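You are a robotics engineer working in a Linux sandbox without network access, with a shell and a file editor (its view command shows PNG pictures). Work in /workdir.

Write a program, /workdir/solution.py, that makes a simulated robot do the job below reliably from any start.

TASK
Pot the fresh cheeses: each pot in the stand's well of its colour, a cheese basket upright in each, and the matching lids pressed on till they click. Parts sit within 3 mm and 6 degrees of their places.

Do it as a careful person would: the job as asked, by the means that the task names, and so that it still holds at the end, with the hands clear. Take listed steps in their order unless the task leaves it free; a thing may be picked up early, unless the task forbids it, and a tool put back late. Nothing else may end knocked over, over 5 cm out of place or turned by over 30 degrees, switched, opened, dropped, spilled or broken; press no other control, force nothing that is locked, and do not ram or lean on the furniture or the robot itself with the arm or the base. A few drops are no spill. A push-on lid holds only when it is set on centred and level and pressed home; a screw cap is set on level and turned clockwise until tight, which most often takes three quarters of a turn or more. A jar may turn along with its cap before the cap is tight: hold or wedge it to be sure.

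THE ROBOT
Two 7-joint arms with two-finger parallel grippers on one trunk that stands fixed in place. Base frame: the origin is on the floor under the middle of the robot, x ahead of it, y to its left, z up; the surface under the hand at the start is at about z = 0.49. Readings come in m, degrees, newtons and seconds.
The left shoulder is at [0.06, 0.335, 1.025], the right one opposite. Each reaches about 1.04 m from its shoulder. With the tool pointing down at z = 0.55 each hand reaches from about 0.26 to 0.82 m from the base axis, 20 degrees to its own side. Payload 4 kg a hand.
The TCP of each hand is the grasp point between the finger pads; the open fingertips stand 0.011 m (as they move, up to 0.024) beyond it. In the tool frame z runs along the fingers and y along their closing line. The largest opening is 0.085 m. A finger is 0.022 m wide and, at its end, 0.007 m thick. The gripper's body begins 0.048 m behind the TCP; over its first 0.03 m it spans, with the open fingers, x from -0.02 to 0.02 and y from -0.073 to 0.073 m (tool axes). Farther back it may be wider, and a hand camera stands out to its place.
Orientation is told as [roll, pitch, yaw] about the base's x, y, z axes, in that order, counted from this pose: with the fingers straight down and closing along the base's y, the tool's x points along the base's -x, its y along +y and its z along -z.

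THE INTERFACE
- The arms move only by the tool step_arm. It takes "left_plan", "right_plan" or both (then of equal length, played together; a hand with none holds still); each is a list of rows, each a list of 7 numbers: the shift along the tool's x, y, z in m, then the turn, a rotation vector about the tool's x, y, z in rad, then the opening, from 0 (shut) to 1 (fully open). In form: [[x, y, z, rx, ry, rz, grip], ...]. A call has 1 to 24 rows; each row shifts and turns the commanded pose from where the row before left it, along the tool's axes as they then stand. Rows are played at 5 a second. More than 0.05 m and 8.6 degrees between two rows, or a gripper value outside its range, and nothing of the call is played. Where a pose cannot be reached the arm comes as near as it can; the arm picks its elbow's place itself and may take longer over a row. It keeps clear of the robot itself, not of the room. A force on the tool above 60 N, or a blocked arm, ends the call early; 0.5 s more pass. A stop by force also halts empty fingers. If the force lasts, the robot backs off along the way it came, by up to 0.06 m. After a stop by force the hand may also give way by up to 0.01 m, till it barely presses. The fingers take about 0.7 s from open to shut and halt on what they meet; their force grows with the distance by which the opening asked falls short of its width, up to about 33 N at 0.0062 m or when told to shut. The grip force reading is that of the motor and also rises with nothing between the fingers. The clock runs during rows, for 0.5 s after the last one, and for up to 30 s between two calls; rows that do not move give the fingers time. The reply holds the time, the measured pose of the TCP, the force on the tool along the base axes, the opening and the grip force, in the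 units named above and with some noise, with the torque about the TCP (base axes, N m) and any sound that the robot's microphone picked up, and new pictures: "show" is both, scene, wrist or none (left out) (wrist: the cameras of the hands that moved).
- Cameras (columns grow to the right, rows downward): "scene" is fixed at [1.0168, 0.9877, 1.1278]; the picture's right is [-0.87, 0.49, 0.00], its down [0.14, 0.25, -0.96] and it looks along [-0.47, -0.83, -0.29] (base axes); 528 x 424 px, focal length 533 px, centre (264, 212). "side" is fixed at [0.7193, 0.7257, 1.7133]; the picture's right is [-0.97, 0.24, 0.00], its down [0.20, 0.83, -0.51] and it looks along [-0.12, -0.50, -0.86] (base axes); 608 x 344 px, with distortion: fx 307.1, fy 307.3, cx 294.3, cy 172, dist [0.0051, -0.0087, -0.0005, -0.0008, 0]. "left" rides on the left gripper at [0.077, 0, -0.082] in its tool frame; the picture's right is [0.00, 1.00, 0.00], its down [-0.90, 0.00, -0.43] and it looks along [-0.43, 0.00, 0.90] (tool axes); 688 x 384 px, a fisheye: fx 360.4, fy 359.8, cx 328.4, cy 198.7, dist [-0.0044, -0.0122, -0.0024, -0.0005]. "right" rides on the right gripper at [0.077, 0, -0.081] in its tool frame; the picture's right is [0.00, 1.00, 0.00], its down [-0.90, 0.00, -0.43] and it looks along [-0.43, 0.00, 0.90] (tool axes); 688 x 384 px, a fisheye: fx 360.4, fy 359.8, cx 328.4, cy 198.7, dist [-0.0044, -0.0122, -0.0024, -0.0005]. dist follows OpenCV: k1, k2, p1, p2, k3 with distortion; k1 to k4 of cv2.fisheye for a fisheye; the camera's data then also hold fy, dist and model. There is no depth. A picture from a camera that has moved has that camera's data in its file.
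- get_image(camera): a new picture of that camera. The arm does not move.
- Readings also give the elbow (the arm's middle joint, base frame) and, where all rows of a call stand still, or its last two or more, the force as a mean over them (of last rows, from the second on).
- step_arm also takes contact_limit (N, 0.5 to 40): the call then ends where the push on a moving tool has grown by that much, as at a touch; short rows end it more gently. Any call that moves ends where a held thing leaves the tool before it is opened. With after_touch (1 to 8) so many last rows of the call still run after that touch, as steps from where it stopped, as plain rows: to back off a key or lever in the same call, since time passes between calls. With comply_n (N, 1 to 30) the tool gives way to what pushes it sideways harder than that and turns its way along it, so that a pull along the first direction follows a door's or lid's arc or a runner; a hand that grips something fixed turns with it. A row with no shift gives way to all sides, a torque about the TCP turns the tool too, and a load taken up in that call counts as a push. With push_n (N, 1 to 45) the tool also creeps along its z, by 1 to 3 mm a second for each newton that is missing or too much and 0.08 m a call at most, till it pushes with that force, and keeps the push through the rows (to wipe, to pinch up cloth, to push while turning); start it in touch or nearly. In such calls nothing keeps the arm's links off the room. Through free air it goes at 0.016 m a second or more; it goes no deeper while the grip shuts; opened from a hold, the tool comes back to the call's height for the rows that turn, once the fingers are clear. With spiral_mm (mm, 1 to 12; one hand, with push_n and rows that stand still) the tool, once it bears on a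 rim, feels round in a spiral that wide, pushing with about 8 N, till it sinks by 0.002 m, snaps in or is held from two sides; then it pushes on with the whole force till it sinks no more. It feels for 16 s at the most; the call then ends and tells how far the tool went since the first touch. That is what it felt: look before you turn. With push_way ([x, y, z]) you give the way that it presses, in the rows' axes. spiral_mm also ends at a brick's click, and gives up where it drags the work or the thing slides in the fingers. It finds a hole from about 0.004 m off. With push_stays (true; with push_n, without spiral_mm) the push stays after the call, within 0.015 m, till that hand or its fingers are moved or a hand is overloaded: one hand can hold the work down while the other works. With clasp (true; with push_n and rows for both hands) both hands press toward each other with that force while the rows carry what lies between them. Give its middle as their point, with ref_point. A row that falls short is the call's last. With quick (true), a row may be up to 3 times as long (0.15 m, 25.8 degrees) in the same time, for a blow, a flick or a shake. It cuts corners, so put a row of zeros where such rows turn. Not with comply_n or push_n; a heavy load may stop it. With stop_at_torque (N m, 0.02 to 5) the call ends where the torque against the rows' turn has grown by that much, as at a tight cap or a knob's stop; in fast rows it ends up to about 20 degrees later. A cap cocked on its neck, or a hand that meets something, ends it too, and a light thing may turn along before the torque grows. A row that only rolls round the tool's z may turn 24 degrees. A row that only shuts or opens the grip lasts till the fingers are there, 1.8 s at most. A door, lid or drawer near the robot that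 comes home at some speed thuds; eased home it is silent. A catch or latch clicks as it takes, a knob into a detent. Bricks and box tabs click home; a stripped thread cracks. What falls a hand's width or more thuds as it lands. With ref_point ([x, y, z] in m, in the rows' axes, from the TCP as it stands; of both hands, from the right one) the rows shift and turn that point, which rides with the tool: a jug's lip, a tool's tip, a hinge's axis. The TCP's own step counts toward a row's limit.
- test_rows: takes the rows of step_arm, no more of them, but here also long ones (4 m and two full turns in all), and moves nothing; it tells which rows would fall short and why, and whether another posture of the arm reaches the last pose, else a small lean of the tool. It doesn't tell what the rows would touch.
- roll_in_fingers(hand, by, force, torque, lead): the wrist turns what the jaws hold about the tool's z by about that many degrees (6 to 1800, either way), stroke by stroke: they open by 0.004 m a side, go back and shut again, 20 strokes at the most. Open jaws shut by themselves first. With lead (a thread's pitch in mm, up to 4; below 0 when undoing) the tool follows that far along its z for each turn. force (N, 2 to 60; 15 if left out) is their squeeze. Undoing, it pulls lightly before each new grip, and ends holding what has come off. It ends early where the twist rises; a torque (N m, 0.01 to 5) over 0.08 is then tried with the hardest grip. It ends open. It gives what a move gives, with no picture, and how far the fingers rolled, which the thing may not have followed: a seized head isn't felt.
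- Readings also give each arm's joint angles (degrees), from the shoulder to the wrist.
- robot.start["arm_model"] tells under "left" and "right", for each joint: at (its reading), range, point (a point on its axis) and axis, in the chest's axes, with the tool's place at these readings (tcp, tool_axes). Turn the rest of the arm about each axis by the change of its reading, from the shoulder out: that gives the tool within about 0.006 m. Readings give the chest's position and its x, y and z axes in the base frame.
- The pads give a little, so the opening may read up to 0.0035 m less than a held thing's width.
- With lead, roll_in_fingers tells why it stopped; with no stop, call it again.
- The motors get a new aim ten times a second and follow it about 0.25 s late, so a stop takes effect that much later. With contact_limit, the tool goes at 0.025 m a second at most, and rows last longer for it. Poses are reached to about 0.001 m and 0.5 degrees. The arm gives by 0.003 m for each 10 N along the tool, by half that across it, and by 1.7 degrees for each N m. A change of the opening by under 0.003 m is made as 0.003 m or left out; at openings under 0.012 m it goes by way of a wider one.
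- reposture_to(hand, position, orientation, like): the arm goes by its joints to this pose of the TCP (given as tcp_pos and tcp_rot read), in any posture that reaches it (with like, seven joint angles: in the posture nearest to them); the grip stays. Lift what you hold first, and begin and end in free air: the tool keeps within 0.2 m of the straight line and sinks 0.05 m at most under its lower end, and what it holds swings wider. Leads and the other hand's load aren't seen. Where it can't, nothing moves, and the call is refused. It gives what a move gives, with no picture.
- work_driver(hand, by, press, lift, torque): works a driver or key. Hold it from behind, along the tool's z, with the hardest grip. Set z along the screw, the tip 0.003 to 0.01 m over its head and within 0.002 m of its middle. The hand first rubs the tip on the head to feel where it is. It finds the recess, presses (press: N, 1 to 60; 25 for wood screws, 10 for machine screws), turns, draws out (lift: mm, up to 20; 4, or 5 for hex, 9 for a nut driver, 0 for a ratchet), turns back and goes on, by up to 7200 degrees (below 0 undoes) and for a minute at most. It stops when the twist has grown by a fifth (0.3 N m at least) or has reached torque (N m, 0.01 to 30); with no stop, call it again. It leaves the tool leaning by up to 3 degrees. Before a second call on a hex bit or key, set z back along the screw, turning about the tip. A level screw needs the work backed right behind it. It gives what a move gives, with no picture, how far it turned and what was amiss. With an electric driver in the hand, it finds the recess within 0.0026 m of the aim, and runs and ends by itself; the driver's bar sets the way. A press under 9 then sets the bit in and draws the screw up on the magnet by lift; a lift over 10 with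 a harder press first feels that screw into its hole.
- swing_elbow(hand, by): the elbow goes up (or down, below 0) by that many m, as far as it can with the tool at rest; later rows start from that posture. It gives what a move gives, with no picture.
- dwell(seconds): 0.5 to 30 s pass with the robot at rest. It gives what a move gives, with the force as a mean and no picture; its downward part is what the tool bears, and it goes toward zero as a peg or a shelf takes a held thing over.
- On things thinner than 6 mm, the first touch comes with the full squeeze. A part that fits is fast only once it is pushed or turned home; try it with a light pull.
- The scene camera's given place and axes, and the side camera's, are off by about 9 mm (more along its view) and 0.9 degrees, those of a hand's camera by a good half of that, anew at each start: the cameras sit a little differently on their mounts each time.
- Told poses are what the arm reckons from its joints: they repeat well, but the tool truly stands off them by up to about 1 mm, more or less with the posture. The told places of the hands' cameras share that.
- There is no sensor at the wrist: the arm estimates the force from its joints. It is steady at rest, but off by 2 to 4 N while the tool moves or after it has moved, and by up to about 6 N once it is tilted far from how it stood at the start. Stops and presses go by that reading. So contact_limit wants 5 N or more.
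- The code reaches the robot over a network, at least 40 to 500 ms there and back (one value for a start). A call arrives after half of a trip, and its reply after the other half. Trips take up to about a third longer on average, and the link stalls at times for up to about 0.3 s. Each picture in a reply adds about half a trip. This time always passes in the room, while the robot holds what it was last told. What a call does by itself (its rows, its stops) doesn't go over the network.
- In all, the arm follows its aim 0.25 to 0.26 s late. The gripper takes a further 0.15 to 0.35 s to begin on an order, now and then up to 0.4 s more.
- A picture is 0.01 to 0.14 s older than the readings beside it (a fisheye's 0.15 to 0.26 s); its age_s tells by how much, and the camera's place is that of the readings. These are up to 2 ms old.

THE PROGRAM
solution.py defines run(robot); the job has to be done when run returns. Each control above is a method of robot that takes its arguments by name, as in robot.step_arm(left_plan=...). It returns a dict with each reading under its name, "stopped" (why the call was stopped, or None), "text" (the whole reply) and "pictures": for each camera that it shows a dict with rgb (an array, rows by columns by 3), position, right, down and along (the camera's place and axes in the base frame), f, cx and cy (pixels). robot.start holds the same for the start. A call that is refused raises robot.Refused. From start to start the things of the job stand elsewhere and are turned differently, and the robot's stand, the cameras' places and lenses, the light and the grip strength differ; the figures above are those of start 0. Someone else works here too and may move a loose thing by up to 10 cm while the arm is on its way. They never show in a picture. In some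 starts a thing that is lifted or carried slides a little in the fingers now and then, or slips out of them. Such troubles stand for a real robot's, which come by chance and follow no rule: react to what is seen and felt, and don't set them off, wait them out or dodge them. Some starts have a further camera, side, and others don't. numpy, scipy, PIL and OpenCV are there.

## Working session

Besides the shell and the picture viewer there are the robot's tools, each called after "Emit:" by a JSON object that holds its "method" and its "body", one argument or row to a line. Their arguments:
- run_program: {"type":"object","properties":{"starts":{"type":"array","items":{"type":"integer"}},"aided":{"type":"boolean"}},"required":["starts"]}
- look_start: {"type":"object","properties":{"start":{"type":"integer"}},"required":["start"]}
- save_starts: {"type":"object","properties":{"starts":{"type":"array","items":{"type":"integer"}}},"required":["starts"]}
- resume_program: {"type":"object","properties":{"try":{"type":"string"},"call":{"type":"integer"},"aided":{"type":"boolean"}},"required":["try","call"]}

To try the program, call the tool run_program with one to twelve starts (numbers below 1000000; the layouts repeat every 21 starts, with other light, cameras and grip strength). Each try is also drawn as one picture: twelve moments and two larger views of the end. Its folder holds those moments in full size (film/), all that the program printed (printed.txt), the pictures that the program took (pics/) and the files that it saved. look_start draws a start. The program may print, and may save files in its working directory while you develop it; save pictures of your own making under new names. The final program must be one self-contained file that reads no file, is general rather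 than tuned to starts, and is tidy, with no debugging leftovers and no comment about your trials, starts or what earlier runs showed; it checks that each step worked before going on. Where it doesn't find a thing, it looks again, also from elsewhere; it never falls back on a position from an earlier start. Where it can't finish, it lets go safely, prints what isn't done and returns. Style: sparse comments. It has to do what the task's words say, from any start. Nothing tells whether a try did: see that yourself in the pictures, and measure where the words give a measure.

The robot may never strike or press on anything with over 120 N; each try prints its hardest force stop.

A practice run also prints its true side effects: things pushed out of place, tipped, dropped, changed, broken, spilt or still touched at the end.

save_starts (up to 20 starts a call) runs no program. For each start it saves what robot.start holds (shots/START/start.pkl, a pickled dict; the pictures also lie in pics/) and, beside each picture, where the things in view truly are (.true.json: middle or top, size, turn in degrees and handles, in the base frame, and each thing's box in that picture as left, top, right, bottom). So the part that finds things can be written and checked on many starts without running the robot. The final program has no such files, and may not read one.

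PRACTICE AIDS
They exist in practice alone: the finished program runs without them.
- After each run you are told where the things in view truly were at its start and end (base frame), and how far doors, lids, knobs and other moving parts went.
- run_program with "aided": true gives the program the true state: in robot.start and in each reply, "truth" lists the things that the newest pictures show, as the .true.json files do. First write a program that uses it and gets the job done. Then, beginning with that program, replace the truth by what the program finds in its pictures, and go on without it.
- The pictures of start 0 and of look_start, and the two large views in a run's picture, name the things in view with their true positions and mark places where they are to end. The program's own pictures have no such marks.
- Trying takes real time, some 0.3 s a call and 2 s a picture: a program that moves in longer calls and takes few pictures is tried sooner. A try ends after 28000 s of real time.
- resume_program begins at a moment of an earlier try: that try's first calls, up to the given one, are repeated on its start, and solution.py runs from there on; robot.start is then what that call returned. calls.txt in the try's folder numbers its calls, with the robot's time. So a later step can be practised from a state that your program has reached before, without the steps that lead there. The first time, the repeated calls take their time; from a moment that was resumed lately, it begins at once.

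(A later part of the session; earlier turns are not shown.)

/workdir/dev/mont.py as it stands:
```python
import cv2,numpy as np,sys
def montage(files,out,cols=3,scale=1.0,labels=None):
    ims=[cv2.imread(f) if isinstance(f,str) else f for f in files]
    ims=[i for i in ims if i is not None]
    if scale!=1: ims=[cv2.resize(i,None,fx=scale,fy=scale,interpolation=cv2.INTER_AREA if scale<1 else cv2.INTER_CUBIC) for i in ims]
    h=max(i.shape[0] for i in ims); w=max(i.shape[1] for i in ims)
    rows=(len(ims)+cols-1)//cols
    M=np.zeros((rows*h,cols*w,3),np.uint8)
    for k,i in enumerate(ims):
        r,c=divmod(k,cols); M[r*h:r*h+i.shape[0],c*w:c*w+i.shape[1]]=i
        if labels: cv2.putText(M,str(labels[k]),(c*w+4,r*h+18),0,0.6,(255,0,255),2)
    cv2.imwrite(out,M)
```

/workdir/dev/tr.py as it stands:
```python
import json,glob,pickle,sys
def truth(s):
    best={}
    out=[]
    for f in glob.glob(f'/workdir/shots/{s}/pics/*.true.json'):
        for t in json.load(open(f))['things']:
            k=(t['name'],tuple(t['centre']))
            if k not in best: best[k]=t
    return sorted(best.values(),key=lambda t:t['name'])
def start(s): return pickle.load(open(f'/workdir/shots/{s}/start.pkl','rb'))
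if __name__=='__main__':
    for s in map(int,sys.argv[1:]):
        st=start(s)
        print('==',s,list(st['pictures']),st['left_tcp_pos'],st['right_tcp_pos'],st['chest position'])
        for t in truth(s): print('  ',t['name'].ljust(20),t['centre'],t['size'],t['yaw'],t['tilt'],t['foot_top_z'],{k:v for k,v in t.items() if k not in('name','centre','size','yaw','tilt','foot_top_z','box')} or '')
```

```bash
cd /workdir; cut -c1-330 runs/004_start0/printed.txt | head -110
```

```text
left t 1.5 err [ 0.  -0.1 -0.1] 0.2 [4.7, 34.1, -27.8, 71.9, 15.4, 77.8, 148.3] [-1.0, -1.8, 0.4] 0.0852
dwell t 2.9 [0.5499, 0.1499, 1.0001] [0.0, 0.0, 0.0] F [-1.5, -0.7, 0.1] T [0.29, -0.3, 0.02] w 0.0852 0.0 None []
dwell t 4.2 [0.5499, 0.1499, 1.0] [0.0, 0.0, 0.0] F [-1.5, -0.7, 0.1] T [0.3, -0.31, 0.0] w 0.0852 0.1 None []
dwell t 5.6 [0.5499, 0.1499, 1.0] [0.0, 0.0, 0.0] F [-1.5, -0.7, 0.2] T [0.3, -0.3, 0.01] w 0.0852 0.1 None []
right t 8.9 err [-4.5  2.8  0.2] 13.4 [-19.9, 63.2, -119.3, 86.7, 61.4, 117.4, 175.5] [-0.2, 1.1, 0.9] 0.0852
right t 10.4 err [-77.5 -83.9  13.9] 44.38 [-18.2, 76.6, -135.6, 89.3, 72.0, 117.4, 175.3] [-0.2, 0.6, 0.2] 0.0852
left t 15.6 err [0.2 0.3 0.4] 0.22 [15.7, 31.5, -7.7, 72.5, 4.3, 76.5, 66.8] [-1.5, -0.3, -1.4] 0.0852
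left t 20.1 err [-0.3 -0.3  0.4] 0.37 [15.4, 31.2, -7.9, 73.1, 4.0, 75.7, 67.0] [-1.8, -1.5, -1.2] 0.0592
left t 24.5 err [-0.1 -0.2 -0.6] 0.28 [15.6, 31.6, -7.7, 72.6, 4.1, 76.3, 66.6] [-0.8, 0.2, -0.5] 0.0424
left t 29.0 err [ 0.6  0.9 -0.1] 0.22 [15.4, 31.4, -7.8, 72.8, 4.0, 76.0, 66.7] [-2.0, -1.4, -1.2] 0.0
left t 35.1 err [-0.4 -0.6  0.4] 0.1 [28.1, 31.1, 13.8, 73.4, -7.3, 76.4, -14.4] [-1.0, -3.4, 0.8] 0.0852
left t 41.5 err [-0.2 -0.7  0.5] 0.45 [40.1, 33.2, 35.5, 74.1, -18.9, 78.3, -95.8] [-1.6, -1.4, -1.1] 0.0852
right t 45.6 err [ 49.6  82.9 -44.4] 19.44 [-18.4, 76.2, -135.5, 89.4, 71.3, 117.8, 175.0] [0.4, 1.5, 0.2] 0.0852
left t 47.1 err [ 0.1 -1.  -0.7] 0.46 [29.5, 42.1, 33.1, 70.6, -22.4, 73.8, -86.6] [-0.9, -0.4, 2.2] 0.0852
left t 50.5 err [0.2 0.2 1.2] 0.29 [45.0, 54.6, 41.2, 53.4, -8.6, 87.6, -105.3] [-3.1, 1.2, -1.8] 0.0852
left t 55.8 err [0.8 0.5 0.3] 0.21 [30.5, 23.7, 13.0, 105.4, 6.7, 27.9, -24.9] [-2.6, -4.5, -1.1] 0.0852
left t 59.3 err [ 0.   0.6 -0.4] 0.33 [16.8, 44.1, 5.4, 61.3, -4.0, 75.1, -12.0] [-2.8, -2.1, 1.4] 0.0852
left t 64.7 err [-0.2 -0.3  0.5] 0.25 [9.8, 42.5, -16.1, 66.2, 11.5, 72.7, 64.8] [-3.6, -2.5, -0.1] 0.0852
left t 68.3 err [-0.7 -0.6  1.1] 0.29 [-16.3, 42.5, -27.5, 75.6, -7.7, 63.6, 88.8] [-2.7, -3.1, 0.9] 0.0852
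left t 73.4 err [-8.6  7.2 -0.6] 18.89 [6.4, 69.3, -15.3, 14.4, 0.9, 118.0, 146.9] [-0.9, -0.4, 1.8] 0.0852
left t 77.4 err [ 0.2 -0.5 -0.2] 0.33 [6.3, 38.2, -17.5, 74.7, 11.6, 68.5, 155.4] [-2.3, -2.5, 1.0] 0.0852
left t 81.0 err [-1.2  0.1  0.4] 0.25 [-3.1, 22.7, -20.5, 105.0, 9.8, 53.8, 158.2] [-2.8, -2.4, -0.6] 0.0772
left t 83.3 err [1.1 0.2 0. ] 0.49 [0.1, 31.6, -16.7, 110.6, 13.7, 40.0, 155.3] [-1.1, -1.7, 1.3] 0.0772
around t 84.7 [0.4576, 0.2455, 0.834] [0.2, 0.2, -0.3] F [-1.5, -1.8, 0.7] T [0.34, -0.35, -0.01] w 0.0772 0.1 None []
grip t 87.4 [0.4576, 0.2455, 0.834] [0.1, 0.2, -0.3] F [-1.3, -2.1, 1.0] T [0.38, -0.31, -0.01] w 0.0576 33.0 None []
grip2 t 88.7 [0.4576, 0.2455, 0.834] [0.1, 0.2, -0.3] F [-1.4, -2.1, 1.0] T [0.39, -0.31, -0.02] w 0.0576 32.0 None []
left t 90.9 err [0.  0.2 0.3] 0.22 [-3.4, 22.2, -20.8, 103.5, 9.4, 56.0, 158.5] [-1.9, -2.4, -1.7] 0.0576
held t 92.2 [0.4569, 0.2452, 0.9297] [0.1, 0.1, 0.2] F [-1.9, -2.4, -1.7] T [0.65, -0.08, 0.06] w 0.0576 33.0 None []
{'name': 'red cheese pot', 'centre': [0.456, 0.245, 0.905], 'size': [0.058, 0.057, 0.05], 'yaw': 94.0, 'tilt': 0, 'foot_top_z': [0.88, 0.93]}
left t 94.2 err [ 0.6 -0.5  0. ] 0.3 [0.8, 35.0, -17.9, 81.6, 11.3, 65.3, 159.4] [-3.5, -2.4, -1.4] 0.0576
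over t 95.6 [0.5638, 0.228, 0.9302] [0.1, 0.1, 0.2] F [-3.9, -2.4, -1.4] T [0.35, -0.7, 0.14] w 0.0576 32.5 None []
{'name': 'red cheese pot', 'centre': [0.563, 0.228, 0.905], 'size': [0.058, 0.057, 0.05], 'yaw': 94.0, 'tilt': 0, 'foot_top_z': [0.88, 0.93]}
STOP stopped in row 10 (left hand): the force on the tool changed by as much as was asked; the commanded pose now lies on the row's line, as far along as the tool got
left t 100.9 err [ 1.6 -0.6  9.6] 0.67 [1.6, 40.5, -16.1, 88.5, 13.4, 52.3, 158.1] [-2.2, -2.8, -0.4] 0.0576
down t 100.9 [0.5656, 0.2274, 0.8476] [0.0, -0.6, -0.3] F [-2.2, -2.8, -0.4] T [0.58, -0.29, 0.06] w 0.0576 32.6 stopped in row 10 (left hand): the force on the tool changed by as much as was asked; the commanded pose now lies on the row's line, as far along as the tool got ["stopped in row 10 (left hand): the force on the tool 
{'name': 'red cheese pot', 'centre': [0.565, 0.227, 0.823], 'size': [0.058, 0.057, 0.05], 'yaw': 94.0, 'tilt': 0, 'foot_top_z': [0.798, 0.848]}
down2 t 102.7 [0.5638, 0.228, 0.8479] [-0.1, -0.1, -0.3] F [-2.5, -3.6, -0.9] T [0.74, -0.3, 0.03] w 0.0576 31.6 None []
grip t 104.6 [0.5645, 0.2277, 0.848] [-0.1, -0.1, -0.3] F [-1.4, -3.6, -0.9] T [0.72, -0.14, 0.01] w 0.0724 0.0 None []
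grip2 t 106.0 [0.5644, 0.2277, 0.8479] [-0.1, -0.1, -0.3] F [-1.4, -3.6, -0.9] T [0.7, -0.15, 0.03] w 0.0724 0.1 None []
left t 107.6 err [-0.2  0.6  0.4] 0.33 [0.1, 34.7, -18.6, 82.2, 11.5, 64.7, 159.4] [-1.1, -1.7, -0.1] 0.0724
{'name': 'red cheese pot', 'centre': [0.564, 0.227, 0.823], 'size': [0.058, 0.057, 0.05], 'yaw': 94.0, 'tilt': 0, 'foot_top_z': [0.798, 0.848]} {'name': 'pot stand', 'centre': [0.61, 0.18, 0.798], 'size': [0.188, 0.184, 0.028], 'yaw': -90.0, 'tilt': 0, 'foot_top_z': [0.784, 0.812]}
left t 109.9 err [-0.1 -0.4 -0.2] 0.22 [-34.0, 40.2, -41.0, 83.0, 27.2, 67.2, 169.1] [-2.0, -2.6, 0.2] 0.0764
left t 112.1 err [ 0.   0.2 -0.7] 0.2 [-32.6, 45.2, -38.0, 88.1, 31.1, 57.8, 165.9] [-3.0, -0.8, 2.1] 0.0764
around t 113.4 [0.562, 0.4243, 0.8502] [0.0, 0.1, 0.0] F [-3.1, -0.9, 1.7] T [0.24, -0.42, 0.1] w 0.0764 0.1 None []
grip t 116.1 [0.562, 0.4244, 0.8503] [0.0, 0.1, 0.0] F [-3.2, -0.9, 2.0] T [0.26, -0.42, 0.1] w 0.0436 32.2 None []
grip2 t 117.5 [0.562, 0.4243, 0.8503] [0.0, 0.1, 0.0] F [-3.1, -0.9, 1.9] T [0.24, -0.43, 0.09] w 0.0436 32.7 None []
left t 119.2 err [-0.8 -0.5 -0.2] 0.2 [-34.1, 39.5, -41.4, 82.2, 26.9, 68.6, 169.3] [-2.9, -2.0, -1.8] 0.0436
held t 120.6 [0.5617, 0.4234, 0.9292] [0.0, 0.1, 0.0] F [-3.8, -2.5, -0.6] T [0.57, -0.44, 0.06] w 0.0436 32.5 None []
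{'name': 'cheese basket', 'centre': [0.562, 0.423, 0.892], 'size': [0.044, 0.044, 0.058], 'yaw': -109.0, 'tilt': 0, 'foot_top_z': [0.863, 0.921]}
left t 123.2 err [ 0.7 -0.9 -0.3] 0.2 [-11.3, 39.9, -40.8, 81.2, 26.9, 68.9, 147.4] [-2.2, -1.5, 0.1] 0.0436
over t 124.6 [0.5646, 0.2274, 0.9301] [0.1, -0.1, -0.1] F [-1.2, -1.7, -0.9] T [0.32, -0.07, -0.02] w 0.0436 32.5 None []
{'name': 'cheese basket', 'centre': [0.565, 0.227, 0.893], 'size': [0.044, 0.044, 0.058], 'yaw': -109.0, 'tilt': 0, 'foot_top_z': [0.864, 0.922]}
STOP stopped in row 8 (left hand): the force on the tool changed by as much as was asked; the commanded pose now lies on the row's line, as far along as the tool got
left t 128.9 err [-0.3  0.4 12. ] 0.17 [-10.9, 43.7, -38.8, 86.5, 30.0, 60.4, 145.0] [-0.7, -2.5, 2.3] 0.0436
down t 128.9 [0.5637, 0.2284, 0.87] [0.1, -0.1, -0.1] F [-0.7, -2.5, 2.3] T [0.45, -0.12, 0.0] w 0.0436 32.5 stopped in row 8 (left hand): the force on the tool changed by as much as was asked; the commanded pose now lies on the row's line, as far along as the tool got ["stopped in row 8 (left hand): the force on the tool change
{'name': 'cheese basket', 'centre': [0.564, 0.228, 0.833], 'size': [0.044, 0.044, 0.058], 'yaw': -109.0, 'tilt': 0, 'foot_top_z': [0.804, 0.862]}
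down2 t 130.8 [0.5638, 0.2284, 0.87] [0.1, -0.1, -0.1] F [-0.3, -2.7, 1.9] T [0.46, -0.12, 0.02] w 0.0436 32.6 None []
grip t 132.5 [0.5638, 0.2284, 0.87] [0.1, -0.1, -0.1] F [-0.4, -2.4, 2.2] T [0.45, -0.14, 0.02] w 0.0724 0.0 None []
grip2 t 133.9 [0.5638, 0.2284, 0.87] [0.1, -0.1, -0.1] F [-0.4, -2.4, 2.2] T [0.45, -0.14, 0.02] w 0.0724 0.0 None []
left t 135.3 err [ 0.1  0.  -0.1] 0.24 [-11.8, 39.7, -41.1, 81.6, 27.0, 68.5, 147.5] [-1.8, -2.4, 0.9] 0.0724
{'name': 'cheese basket', 'centre': [0.564, 0.228, 0.831], 'size': [0.044, 0.044, 0.058], 'yaw': -109.0, 'tilt': 0, 'foot_top_z': [0.802, 0.86]} {'name': 'pot stand', 'centre': [0.61, 0.18, 0.798], 'size': [0.188, 0.184, 0.028], 'yaw': -90.0, 'tilt': 0, 'foot_top_z': [0.784, 0.812]}
left t 137.9 err [-1.5 -0.6  0.7] 0.44 [-48.9, 29.9, -51.2, 104.8, 26.8, 58.5, 166.6] [-2.4, -1.2, -0.5] 0.0764
left t 140.4 err [ 0.1  0.1 -0.6] 0.3 [-40.9, 40.2, -41.0, 112.3, 39.1, 42.5, 156.4] [-2.3, -2.1, -0.9] 0.0764
around t 141.7 [0.4512, 0.4214, 0.8101] [0.2, 0.2, 0.0] F [-2.9, -1.9, -0.2] T [0.34, -0.44, 0.06] w 0.0764 0.0 None []
grip t 144.3 [0.4512, 0.4214, 0.8102] [0.2, 0.2, -0.1] F [-2.8, -1.8, -0.2] T [0.35, -0.45, 0.06] w 0.0588 33.1 None []
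grip2 t 145.7 [0.4512, 0.4214, 0.8102] [0.2, 0.2, -0.1] F [-2.8, -1.8, -0.2] T [0.35, -0.44, 0.06] w 0.0588 32.9 None []
left t 147.7 err [0.3 0.1 0.1] 0.14 [-51.1, 30.8, -55.6, 103.6, 28.9, 61.2, 164.8] [-1.8, -2.3, 0.1] 0.0588
held t 149.0 [0.4512, 0.4212, 0.9299] [-0.1, 0.0, -0.1] F [-2.0, 0.1, -1.0] T [0.05, -0.29, -0.02] w 0.0588 32.7 None []
{'name': 'green pot lid', 'centre': [0.451, 0.421, 0.915], 'size': [0.059, 0.059, 0.023], 'yaw': -30.0, 'tilt': 0, 'foot_top_z': [0.903, 0.927]}
left t 151.5 err [ 0.5  0.9 -0.8] 0.14 [-15.2, 42.5, -48.7, 81.1, 32.5, 71.1, 143.5] [-1.7, -1.5, -0.1] 0.0588
over t 152.9 [0.5643, 0.2284, 0.9295] [-0.1, 0.0, -0.1] F [-1.9, -2.0, -1.5] T [0.45, -0.32, 0.01] w 0.0588 32.7 None []
{'name': 'green pot lid', 'centre': [0.564, 0.228, 0.915], 'size': [0.059, 0.059, 0.023], 'yaw': -30.0, 'tilt': 0, 'foot_top_z': [0.903, 0.927]}
STOP stopped in row 8 (left hand): the force on the tool changed by as much as was asked; the commanded pose now lies on the row's line, as far along as the tool got
left t 157.0 err [ 0.3  0.1 11.4] 0.4 [-14.2, 46.5, -45.9, 86.1, 35.8, 62.8, 140.2] [-2.7, -1.6, 0.2] 0.0588
down t 157.0 [0.5643, 0.2281, 0.8684] [0.0, 0.0, 0.4] F [-2.7, -1.6, 0.2] T [0.23, -0.41, 0.13] w 0.0588 32.8 stopped in row 8 (left hand): the force on the tool changed by as much as was asked; the commanded pose now lies on the row's line, as far along as the tool got ["stopped in row 8 (left hand): the force on the tool chang
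{'name': 'green pot lid', 'centre': [0.564, 0.228, 0.854], 'size': [0.059, 0.059, 0.023], 'yaw': -30.0, 'tilt': 0, 'foot_top_z': [0.842, 0.865]}
down2 t 159.0 [0.5644, 0.2282, 0.8684] [-0.1, 0.0, 0.4] F [-2.6, -1.5, -0.3] T [0.21, -0.41, 0.13] w 0.0588 32.4 None []
push15 t 161.5 [0.5654, 0.2275, 0.868] [0.0, -0.4, 0.4] F [-5.3, -1.3, 14.9] T [0.19, -0.51, 0.1] w 0.0588 32.4 None []
{'name': 'green pot lid', 'centre': [0.565, 0.227, 0.853], 'size': [0.059, 0.059, 0.023], 'yaw': -30.0, 'tilt': 0, 'foot_top_z': [0.842, 0.865]}
push25 t 164.4 [0.5656, 0.2273, 0.8636] [0.2, -0.6, 0.4] F [-7.5, -2.1, 22.8] T [0.37, -0.63, 0.02] w 0.0584 31.6 None ['heard: snap']
{'name': 'green pot lid', 'centre': [0.565, 0.227, 0.852], 'size': [0.059, 0.059, 0.023], 'yaw': -32.0, 'tilt': 0, 'foot_top_z': [0.841, 0.864]}
push35 t 167.4 [0.5674, 0.228, 0.836] [0.3, -0.6, 0.4] F [-4.0, -1.1, 26.5] T [0.44, -0.11, 0.03] w 0.0584 31.1 None []
{'name': 'green pot lid', 'centre': [0.565, 0.228, 0.852], 'size': [0.059, 0.059, 0.023], 'yaw': -33.0, 'tilt': 0, 'foot_top_z': [0.841, 0.864]}
push45 t 170.3 [0.5677, 0.2277, 0.8336] [0.1, -1.0, 0.3] F [-10.4, 1.4, 47.0] T [0.29, -0.24, -0.02] w 0.06 31.4 None []
{'name': 'green pot lid', 'centre': [0.565, 0.227, 0.852], 'size': [0.059, 0.059, 0.023], 'yaw': -33.0, 'tilt': 0, 'foot_top_z': [0.841, 0.864]}
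grip t 172.9 [0.5679, 0.2283, 0.8341] [0.0, -1.0, 0.3] F [-1.3, -2.3, -2.0] T [0.47, -0.18, 0.0] w 0.0728 0.0 None []
grip2 t 174.2 [0.568, 0.2282, 0.8343] [0.0, -1.0, 0.3] F [-1.3, -2.3, -2.0] T [0.46, -0.18, -0.01] w 0.0728 0.1 None []
left t 175.6 err [ -1.8   0.3 -26.4] 0.93 [-14.5, 44.7, -47.5, 82.1, 33.5, 68.8, 143.0] [-1.7, -0.3, -1.0] 0.0728
{'name': 'green pot lid', 'centre': [0.565, 0.228, 0.853], 'size': [0.059, 0.059, 0.023], 'yaw': -33.0, 'tilt': 0, 'foot_top_z': [0.841, 0.864]} {'name': 'pot stand', 'centre': [0.61, 0.18, 0.798], 'size': [0.188, 0.184, 0.028], 'yaw': -90.0, 'tilt': 0, 'foot_top_z': [0.784, 0.812]}
```

```bash
cd /workdir; python3 -c "
import sys,glob,pickle; sys.path.insert(0,'dev')
from mont import *
L=pickle.load(open('runs/004_start0/log.pkl','rb'))
for i,d in enumerate(L): print(i,d['tag'],d['cam'],end='; ')
im=lambda d:d['pictures'][d['cam']]['rgb'][...,::-1].copy()
G=[d for d in L if d['tag'].startswith('grip') and d['cam']=='right']
montage([im(d) for d in G],'v/a.png',3,1)
G=[d for d in L if d['tag'] in('around','held','over','down','done')]
montage([im(d) for d in G],'v/b.png',3,0.9,[d['tag'] for d in G])
"
```

```text
0 grip yaw0 right; 1 grip right; 2 own left; 3 grip right; 4 own left; 5 grip right; 6 own left; 7 grip right; 8 own left; 9 grip right; 10 own left; 11 grip right; 12 own left; 13 stand left; 14 stand left; 15 stand left; 16 stand left; 17 stand left; 18 stand left; 19 stand left; 20 stand left; 21 above left; 22 around left; 23 gripped left; 24 held left; 25 over left; 26 down left; 27 done left; 28 above left; 29 around left; 30 gripped left; 31 held left; 32 over left; 33 down left; 34 done left; 35 above left; 36 around left; 37 gripped left; 38 held left; 39 over left; 40 down left; 41 push left; 42 push left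; 43 push left; 44 push left; 45 done left; 
```

View /workdir/v/a.png

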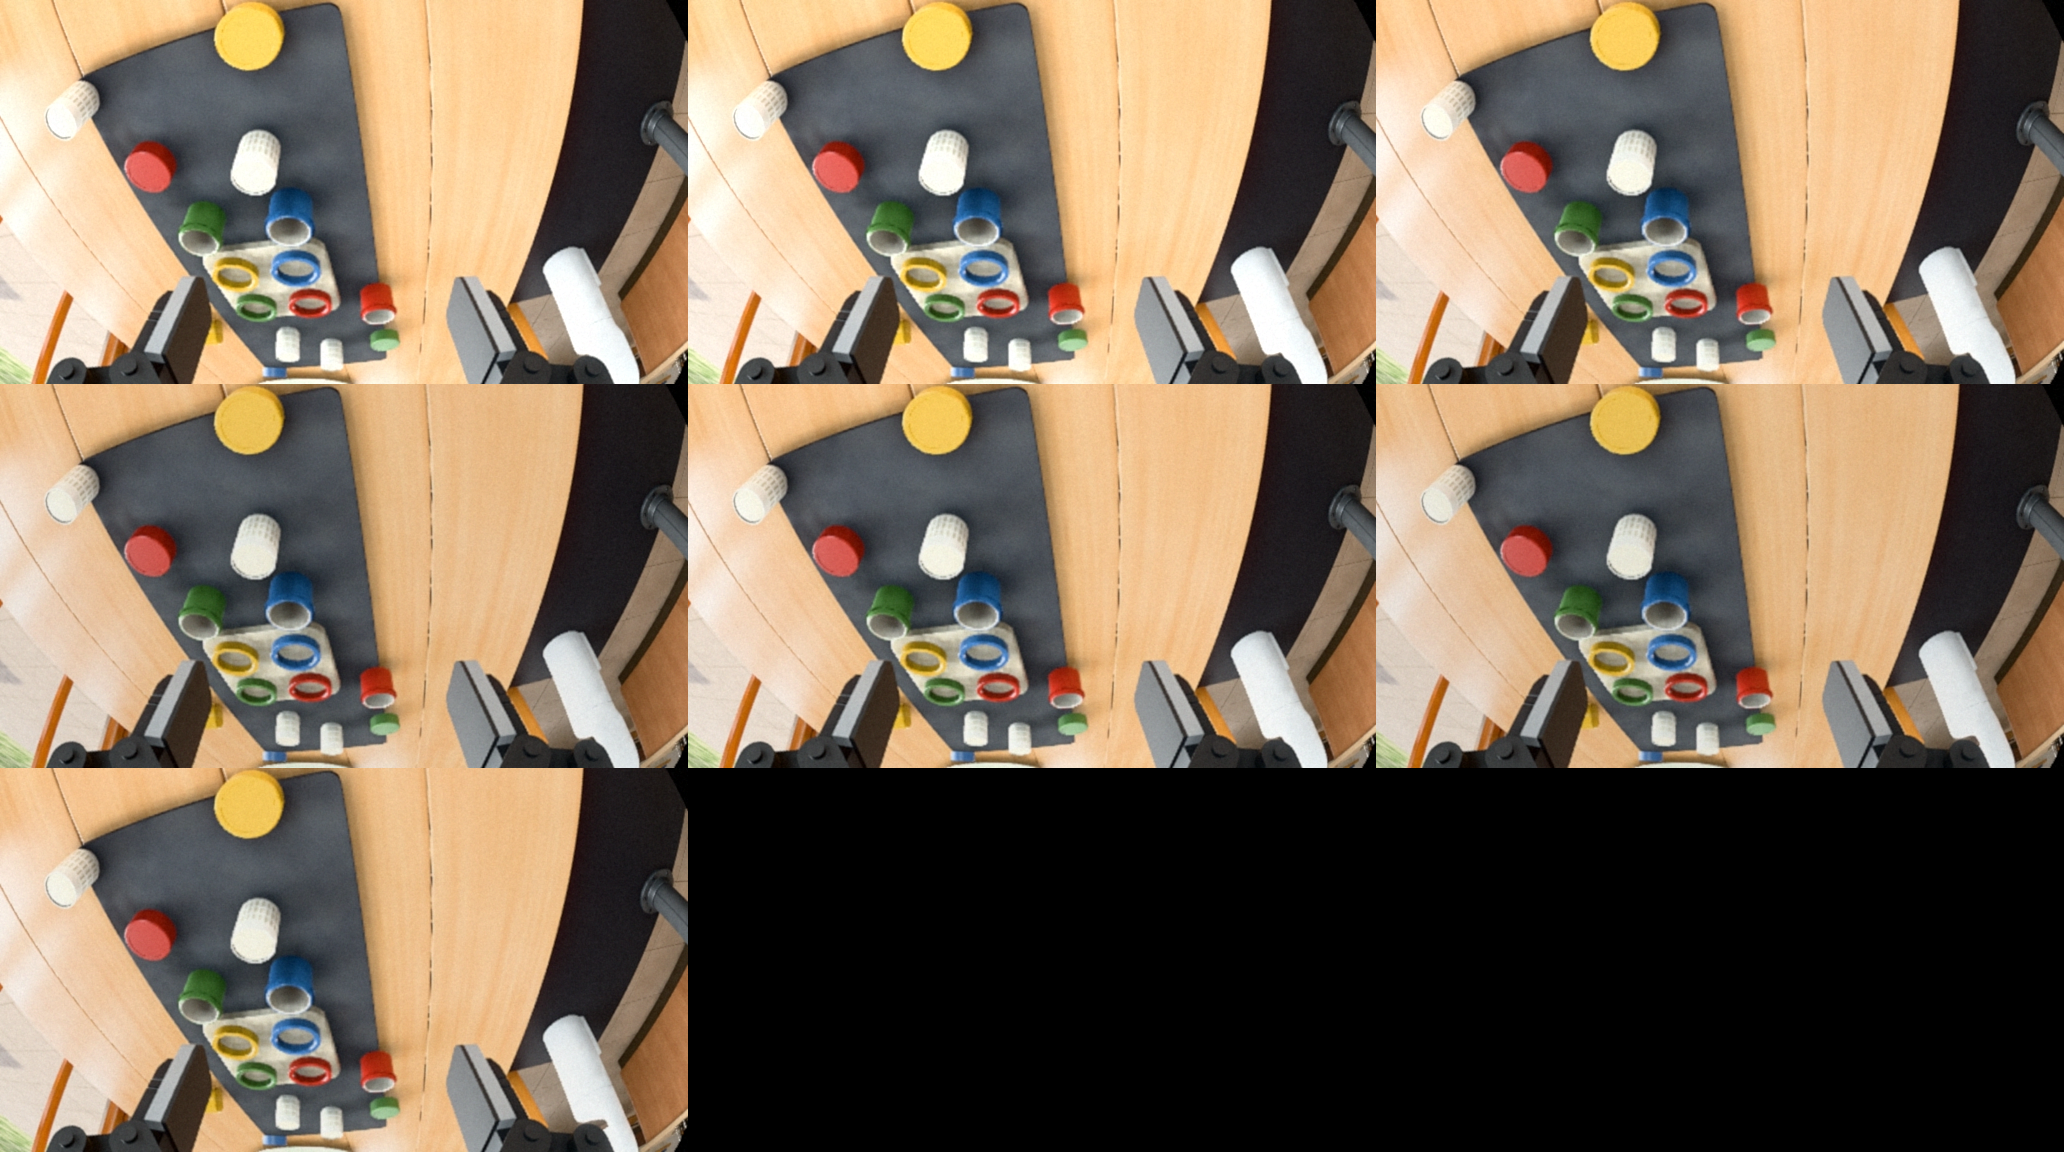

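View /workdir/v/b.png

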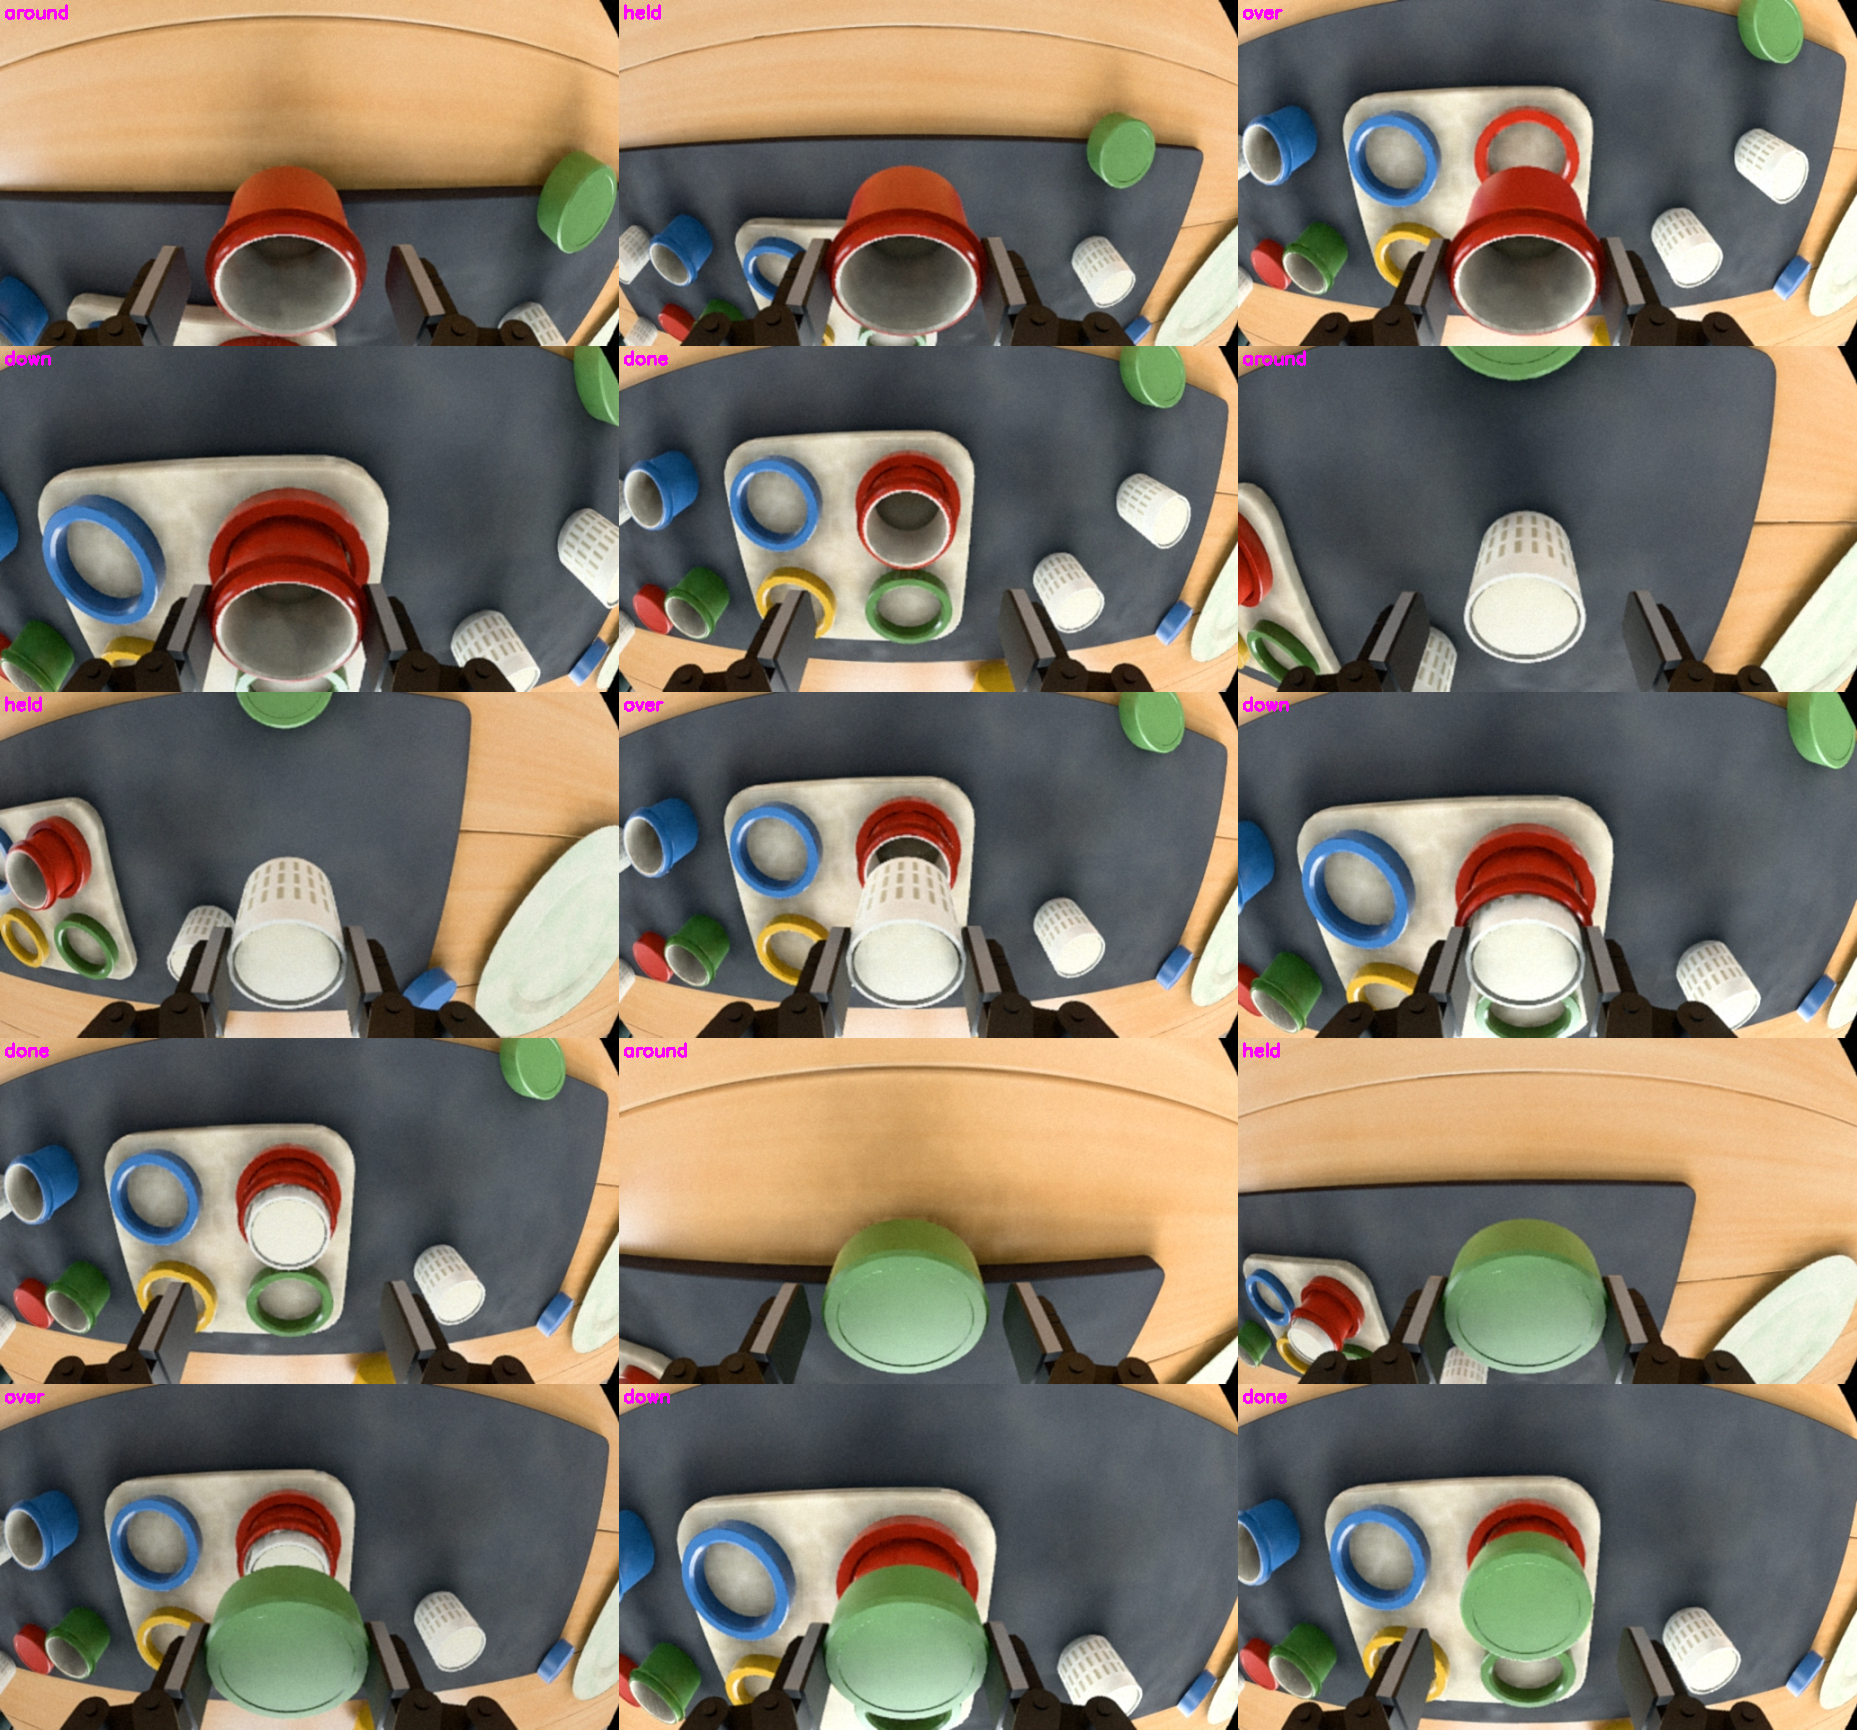

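```bash
cd /workdir; python3 -c "
import pickle,numpy as np
L=pickle.load(open('runs/004_start0/log.pkl','rb'))
for i in (0,1,19,44,45):
    d=L[i]; p=d['pictures'][d['cam']]; print(i,d['tag'],d[d['cam']+'_tcp_pos'],p['position'],[k for k in d.keys() if not k.startswith(('left_','right_'))])
"; tail -12 runs/004_start0/calls.txt; ls -la --time-style=full-iso runs/004_start0 | head; ls runs/004_start0/film
```

```text
0 grip yaw0 [0.4724, -0.164, 1.0539] [ 0.4563 -0.2593  1.1084] ['stopped', 'text', 'time_s', 'chest position', 'chest axes', 'truth', 'pictures', 'taken', 'tag', 'cam']
1 grip [0.4724, -0.1641, 1.0538] [ 0.4562 -0.2594  1.1083] ['stopped', 'text', 'time_s', 'chest position', 'chest axes', 'truth', 'pictures', 'taken', 'tag', 'cam']
19 stand [0.6346, 0.1872, 0.9324] [0.6006 0.1759 1.038 ] ['stopped', 'text', 'time_s', 'chest position', 'chest axes', 'truth', 'pictures', 'taken', 'tag', 'cam']
44 push [0.5677, 0.2277, 0.8336] [0.4891 0.2271 0.9132] ['stopped', 'text', 'time_s', "left joints allow a turn about the tool's z of", 'chest position', 'chest axes', 'truth', 'pictures', 'taken', 'tag', 'cam']
45 done [0.5662, 0.2285, 0.9036] [0.49   0.2288 0.9855] ['stopped', 'text', 'time_s', "left joints allow a turn about the tool's z of", 'chest position', 'chest axes', 'truth', 'pictures', 'taken', 'tag', 'cam']
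117 161.5 s step_arm
118 161.8 s get_image
119 164.4 s step_arm
120 164.8 s get_image
121 167.4 s step_arm
122 167.7 s get_image
123 170.3 s step_arm
124 170.7 s get_image
125 172.9 s step_arm
126 174.2 s dwell
127 175.6 s step_arm
128 176.0 s get_image
total 37344
drwxr-xr-x 4 agent agent     4096 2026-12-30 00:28:17.751194421 +0000 .
drwxr-xr-x 4 agent agent     4096 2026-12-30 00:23:28.147180576 +0000 ..
-rw-r--r-- 1 agent agent     2442 1970-01-01 00:00:00.000000000 +0000 calls.txt
drwxr-xr-x 2 agent agent     4096 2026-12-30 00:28:17.735194421 +0000 film
-rw-r--r-- 1 agent agent  1569892 1970-01-01 00:00:00.000000000 +0000 film.png
-rw-r--r-- 1 agent agent 36622905 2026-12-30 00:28:08.535193981 +0000 log.pkl
drwxr-xr-x 2 agent agent     4096 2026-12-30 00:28:08.507859938 +0000 pics
-rw-r--r-- 1 agent agent    12134 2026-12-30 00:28:08.515193980 +0000 printed.txt
-rw-r--r-- 1 agent agent     4695 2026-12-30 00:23:28.153375108 +0000 solution.py
00_0s.png
01_12s.png
02_29s.png
03_41s.png
04_52s.png
05_70s.png
06_81s.png
07_101s.png
08_113s.png
09_129s.png
10_157s.png
11_176s.png
```

```bash
cd /workdir; df -h . | tail -1; mkdir -p src; cat > src/a_head.py <<'E'
"""Pot the fresh cheeses: pots into their wells, a basket into each, the lids pressed on."""
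import itertools

import cv2
import numpy as np
from scipy.spatial.transform import Rotation

UP = np.array([0.0, 0.0, 1.0])
DOWN = np.diag([-1.0, 1.0, -1.0])
OPENING = 0.085
LENS = np.array([0.077, 0.0, -0.082])
GAZE = np.array([-0.43, 0.0, 0.903])


def unit(v):
    return v / (np.linalg.norm(v, axis=-1, keepdims=True) + 1e-12)


def turn(v):
    return Rotation.from_rotvec(v).as_matrix()


def rotvec(R):
    return Rotation.from_matrix(R).as_rotvec()


def angle(a, b):
    return np.degrees(np.arccos(np.clip(np.sum(unit(a) * unit(b), axis=-1), -1, 1)))


def swing(a, b):
    """Rotation vector of the shortest turn from direction a to b."""
    return unit(np.cross(a, b) + 1e-9 * np.array([1.0, 0, 0])) * np.radians(angle(a, b))


def heading(degrees):
    return np.array([np.cos(np.radians(degrees)), np.sin(np.radians(degrees)), 0.0])


def attitude(lean, twist):
    return turn(lean) @ turn(twist * UP) @ DOWN


def lean_twist(R):
    lean = swing(-UP, R[:, 2])
    flat = turn(-lean) @ R @ DOWN
    return lean, np.arctan2(flat[1, 0], flat[0, 0])


E
cat > dev/k1.py <<'E'
import sys,pickle,re; sys.path.insert(0,'dev')
exec(open('src/a_head.py').read())
from tr import start
st=start(0)
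L=pickle.load(open('runs/004_start0/log.pkl','rb'))+pickle.load(open('runs/003_start0/log.pkl','rb'))
for side in('left','right'):
    m=st['arm_model'][side]; P=np.array(m['point'])+st['chest position']; tcp=np.array(m['tcp'])+st['chest position']; T=np.array(m['tool_axes']).T
    S=P[1]; l1=np.linalg.norm(P[3]-P[1]); l2=np.linalg.norm(P[5]-P[3]); l3=np.linalg.norm(tcp-P[5]); print(l1,l2,l3)
    sg=np.sign(np.dot(m['axis'][6],T[:,2]))
    def ang(f,R):
        n=np.cross(f,R[:,2]); return np.degrees(np.arctan2(n@R[:,1],n@R[:,0]))
    a0=ang(P[5]-P[3],T)
    for d in (L[::2] if side=='left' else L[:1]):
        p=np.array(d[side+'_tcp_pos']); R=Rotation.from_euler('xyz',d[side+'_tcp_rot'],degrees=True).as_matrix()@DOWN
        W=p-l3*R[:,2]; dd=np.linalg.norm(W-S); u=(W-S)/dd; a=(l1**2-l2**2+dd**2)/2/dd; h=np.sqrt(max(l1**2-a*a,0))
        v=unit(UP-u*u[2]); E=S+a*u+h*v; f=W-E
        Ea=np.array(d[side+'_elbow']); va=unit(Ea-S-u*((Ea-S)@u)); sw=np.degrees(np.arctan2(np.cross(v,va)@u,v@va))
        print(side,'d %.3f'%dd,'swivel %.0f'%sw,'J4 %.0f J6 %.0f J7 %.0f'%(angle(E-S,f),angle(f,R[:,2]),(m['at'][6]-sg*(ang(f,R)-a0)+180)%360-180),'with true elbow %.0f %.0f'%(angle(W-Ea,R[:,2]),(m['at'][6]-sg*(ang(W-Ea,R)-a0)+180)%360-180),d[side+'_joint angles'])
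E
python3 dev/k1.py
```

```text
/dev/vda        252G  1.7G   80G   2% /
0.4208086263374363 0.31443447648118994 0.30950008077543384
left d 0.596 swivel -18 J4 73 J6 76 J7 160 with true elbow 78 148 [4.7, 33.9, -27.8, 72.2, 15.5, 77.5, 148.2]
left d 0.597 swivel -6 J4 72 J6 76 J7 70 with true elbow 77 67 [15.8, 31.5, -7.7, 72.5, 4.4, 76.4, 66.7]
left d 0.595 swivel -5 J4 73 J6 76 J7 71 with true elbow 76 67 [15.4, 31.2, -7.9, 73.1, 4.0, 75.7, 67.0]
left d 0.596 swivel -5 J4 72 J6 76 J7 70 with true elbow 76 67 [15.6, 31.6, -7.7, 72.6, 4.1, 76.3, 66.6]
left d 0.596 swivel -5 J4 73 J6 76 J7 70 with true elbow 76 67 [15.4, 31.4, -7.8, 72.8, 4.0, 76.0, 66.7]
left d 0.596 swivel 7 J4 73 J6 76 J7 -19 with true elbow 76 -14 [28.0, 31.1, 13.7, 73.3, -7.2, 76.4, -14.2]
left d 0.595 swivel 21 J4 73 J6 76 J7 -110 with true elbow 78 -96 [40.1, 33.3, 35.4, 74.0, -18.8, 78.3, -95.7]
left d 0.663 swivel 33 J4 52 J6 90 J7 -122 with true elbow 87 -105 [45.0, 54.5, 41.1, 53.5, -8.7, 87.5, -105.2]
left d 0.636 swivel 3 J4 61 J6 75 J7 -14 with true elbow 75 -12 [16.9, 44.0, 5.4, 61.4, -4.0, 74.8, -12.1]
left d 0.582 swivel -20 J4 76 J6 67 J7 103 with true elbow 63 88 [-16.2, 42.6, -27.4, 75.4, -7.6, 63.8, 88.7]
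left d 0.588 swivel -12 J4 75 J6 68 J7 165 with true elbow 69 155 [6.3, 38.3, -17.5, 74.6, 11.6, 68.6, 155.4]
left d 0.425 swivel -10 J4 111 J6 39 J7 168 with true elbow 40 155 [0.0, 31.5, -16.7, 110.7, 13.7, 39.9, 155.3]
left d 0.460 swivel -9 J4 104 J6 55 J7 168 with true elbow 56 158 [-3.4, 22.3, -20.8, 103.6, 9.5, 55.9, 158.5]
left d 0.530 swivel -12 J4 89 J6 51 J7 169 with true elbow 53 158 [1.6, 40.5, -16.1, 88.5, 13.4, 52.3, 158.1]
left d 0.549 swivel -28 J4 84 J6 62 J7 -169 with true elbow 68 169 [-34.0, 40.2, -41.0, 83.0, 27.2, 67.2, 169.1]
left d 0.528 swivel -27 J4 89 J6 52 J7 -169 with true elbow 58 166 [-32.7, 45.1, -38.0, 88.1, 31.0, 57.8, 165.9]
left d 0.558 swivel -27 J4 82 J6 64 J7 169 with true elbow 69 148 [-11.5, 39.7, -40.9, 81.4, 26.9, 68.7, 147.6]
left d 0.557 swivel -27 J4 83 J6 64 J7 169 with true elbow 69 148 [-11.8, 39.7, -41.1, 81.6, 27.0, 68.5, 147.5]
left d 0.412 swivel -26 J4 114 J6 34 J7 -167 with true elbow 43 156 [-41.0, 40.1, -41.0, 112.3, 39.1, 42.5, 156.4]
left d 0.454 swivel -29 J4 105 J6 55 J7 -166 with true elbow 62 165 [-51.3, 30.9, -55.7, 103.7, 28.9, 61.1, 164.9]
left d 0.537 swivel -33 J4 87 J6 55 J7 169 with true elbow 63 140 [-14.2, 46.5, -45.9, 86.1, 35.8, 62.8, 140.2]
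left d 0.535 swivel -33 J4 88 J6 54 J7 168 with true elbow 62 140 [-13.8, 46.6, -45.4, 86.7, 36.5, 61.7, 139.5]
left d 0.527 swivel -33 J4 90 J6 49 J7 168 with true elbow 58 138 [-13.3, 48.9, -43.8, 88.4, 38.6, 57.6, 138.1]
left d 0.589 swivel -18 J4 75 J6 69 J7 165 with true elbow 71 151 [1.7, 38.9, -26.4, 74.1, 17.2, 70.9, 151.3]
left d 0.404 swivel -9 J4 115 J6 24 J7 151 with true elbow 27 134 [2.8, 23.9, -18.1, 114.8, 31.7, 26.4, 135.0]
left d 0.288 swivel -2 J4 137 J6 14 J7 123 with true elbow 15 118 [14.1, 9.0, -7.1, 136.8, 42.2, 14.5, 120.0]
left d 0.541 swivel -28 J4 86 J6 59 J7 -169 with true elbow 65 168 [-34.0, 41.2, -40.6, 84.9, 28.5, 64.3, 167.8]
left d 0.431 swivel -29 J4 110 J6 47 J7 -166 with true elbow 55 161 [-49.9, 33.9, -53.6, 108.3, 33.3, 54.7, 160.8]
left d 0.657 swivel -64 J4 54 J6 65 J7 -155 with true elbow 81 176 [-42.8, 66.7, -69.7, 51.7, 59.9, 79.7, 175.5]
left d 0.677 swivel -61 J4 47 J6 68 J7 180 with true elbow 82 157 [-16.8, 67.2, -65.4, 45.1, 61.5, 80.9, 156.2]
0.4207855748478078 0.31448259093310715 0.3095023424790189
right d 0.526 swivel 123 J4 90 J6 71 J7 -106 with true elbow 118 176 [-18.2, 76.6, -135.5, 89.4, 72.0, 117.4, 175.3]
```

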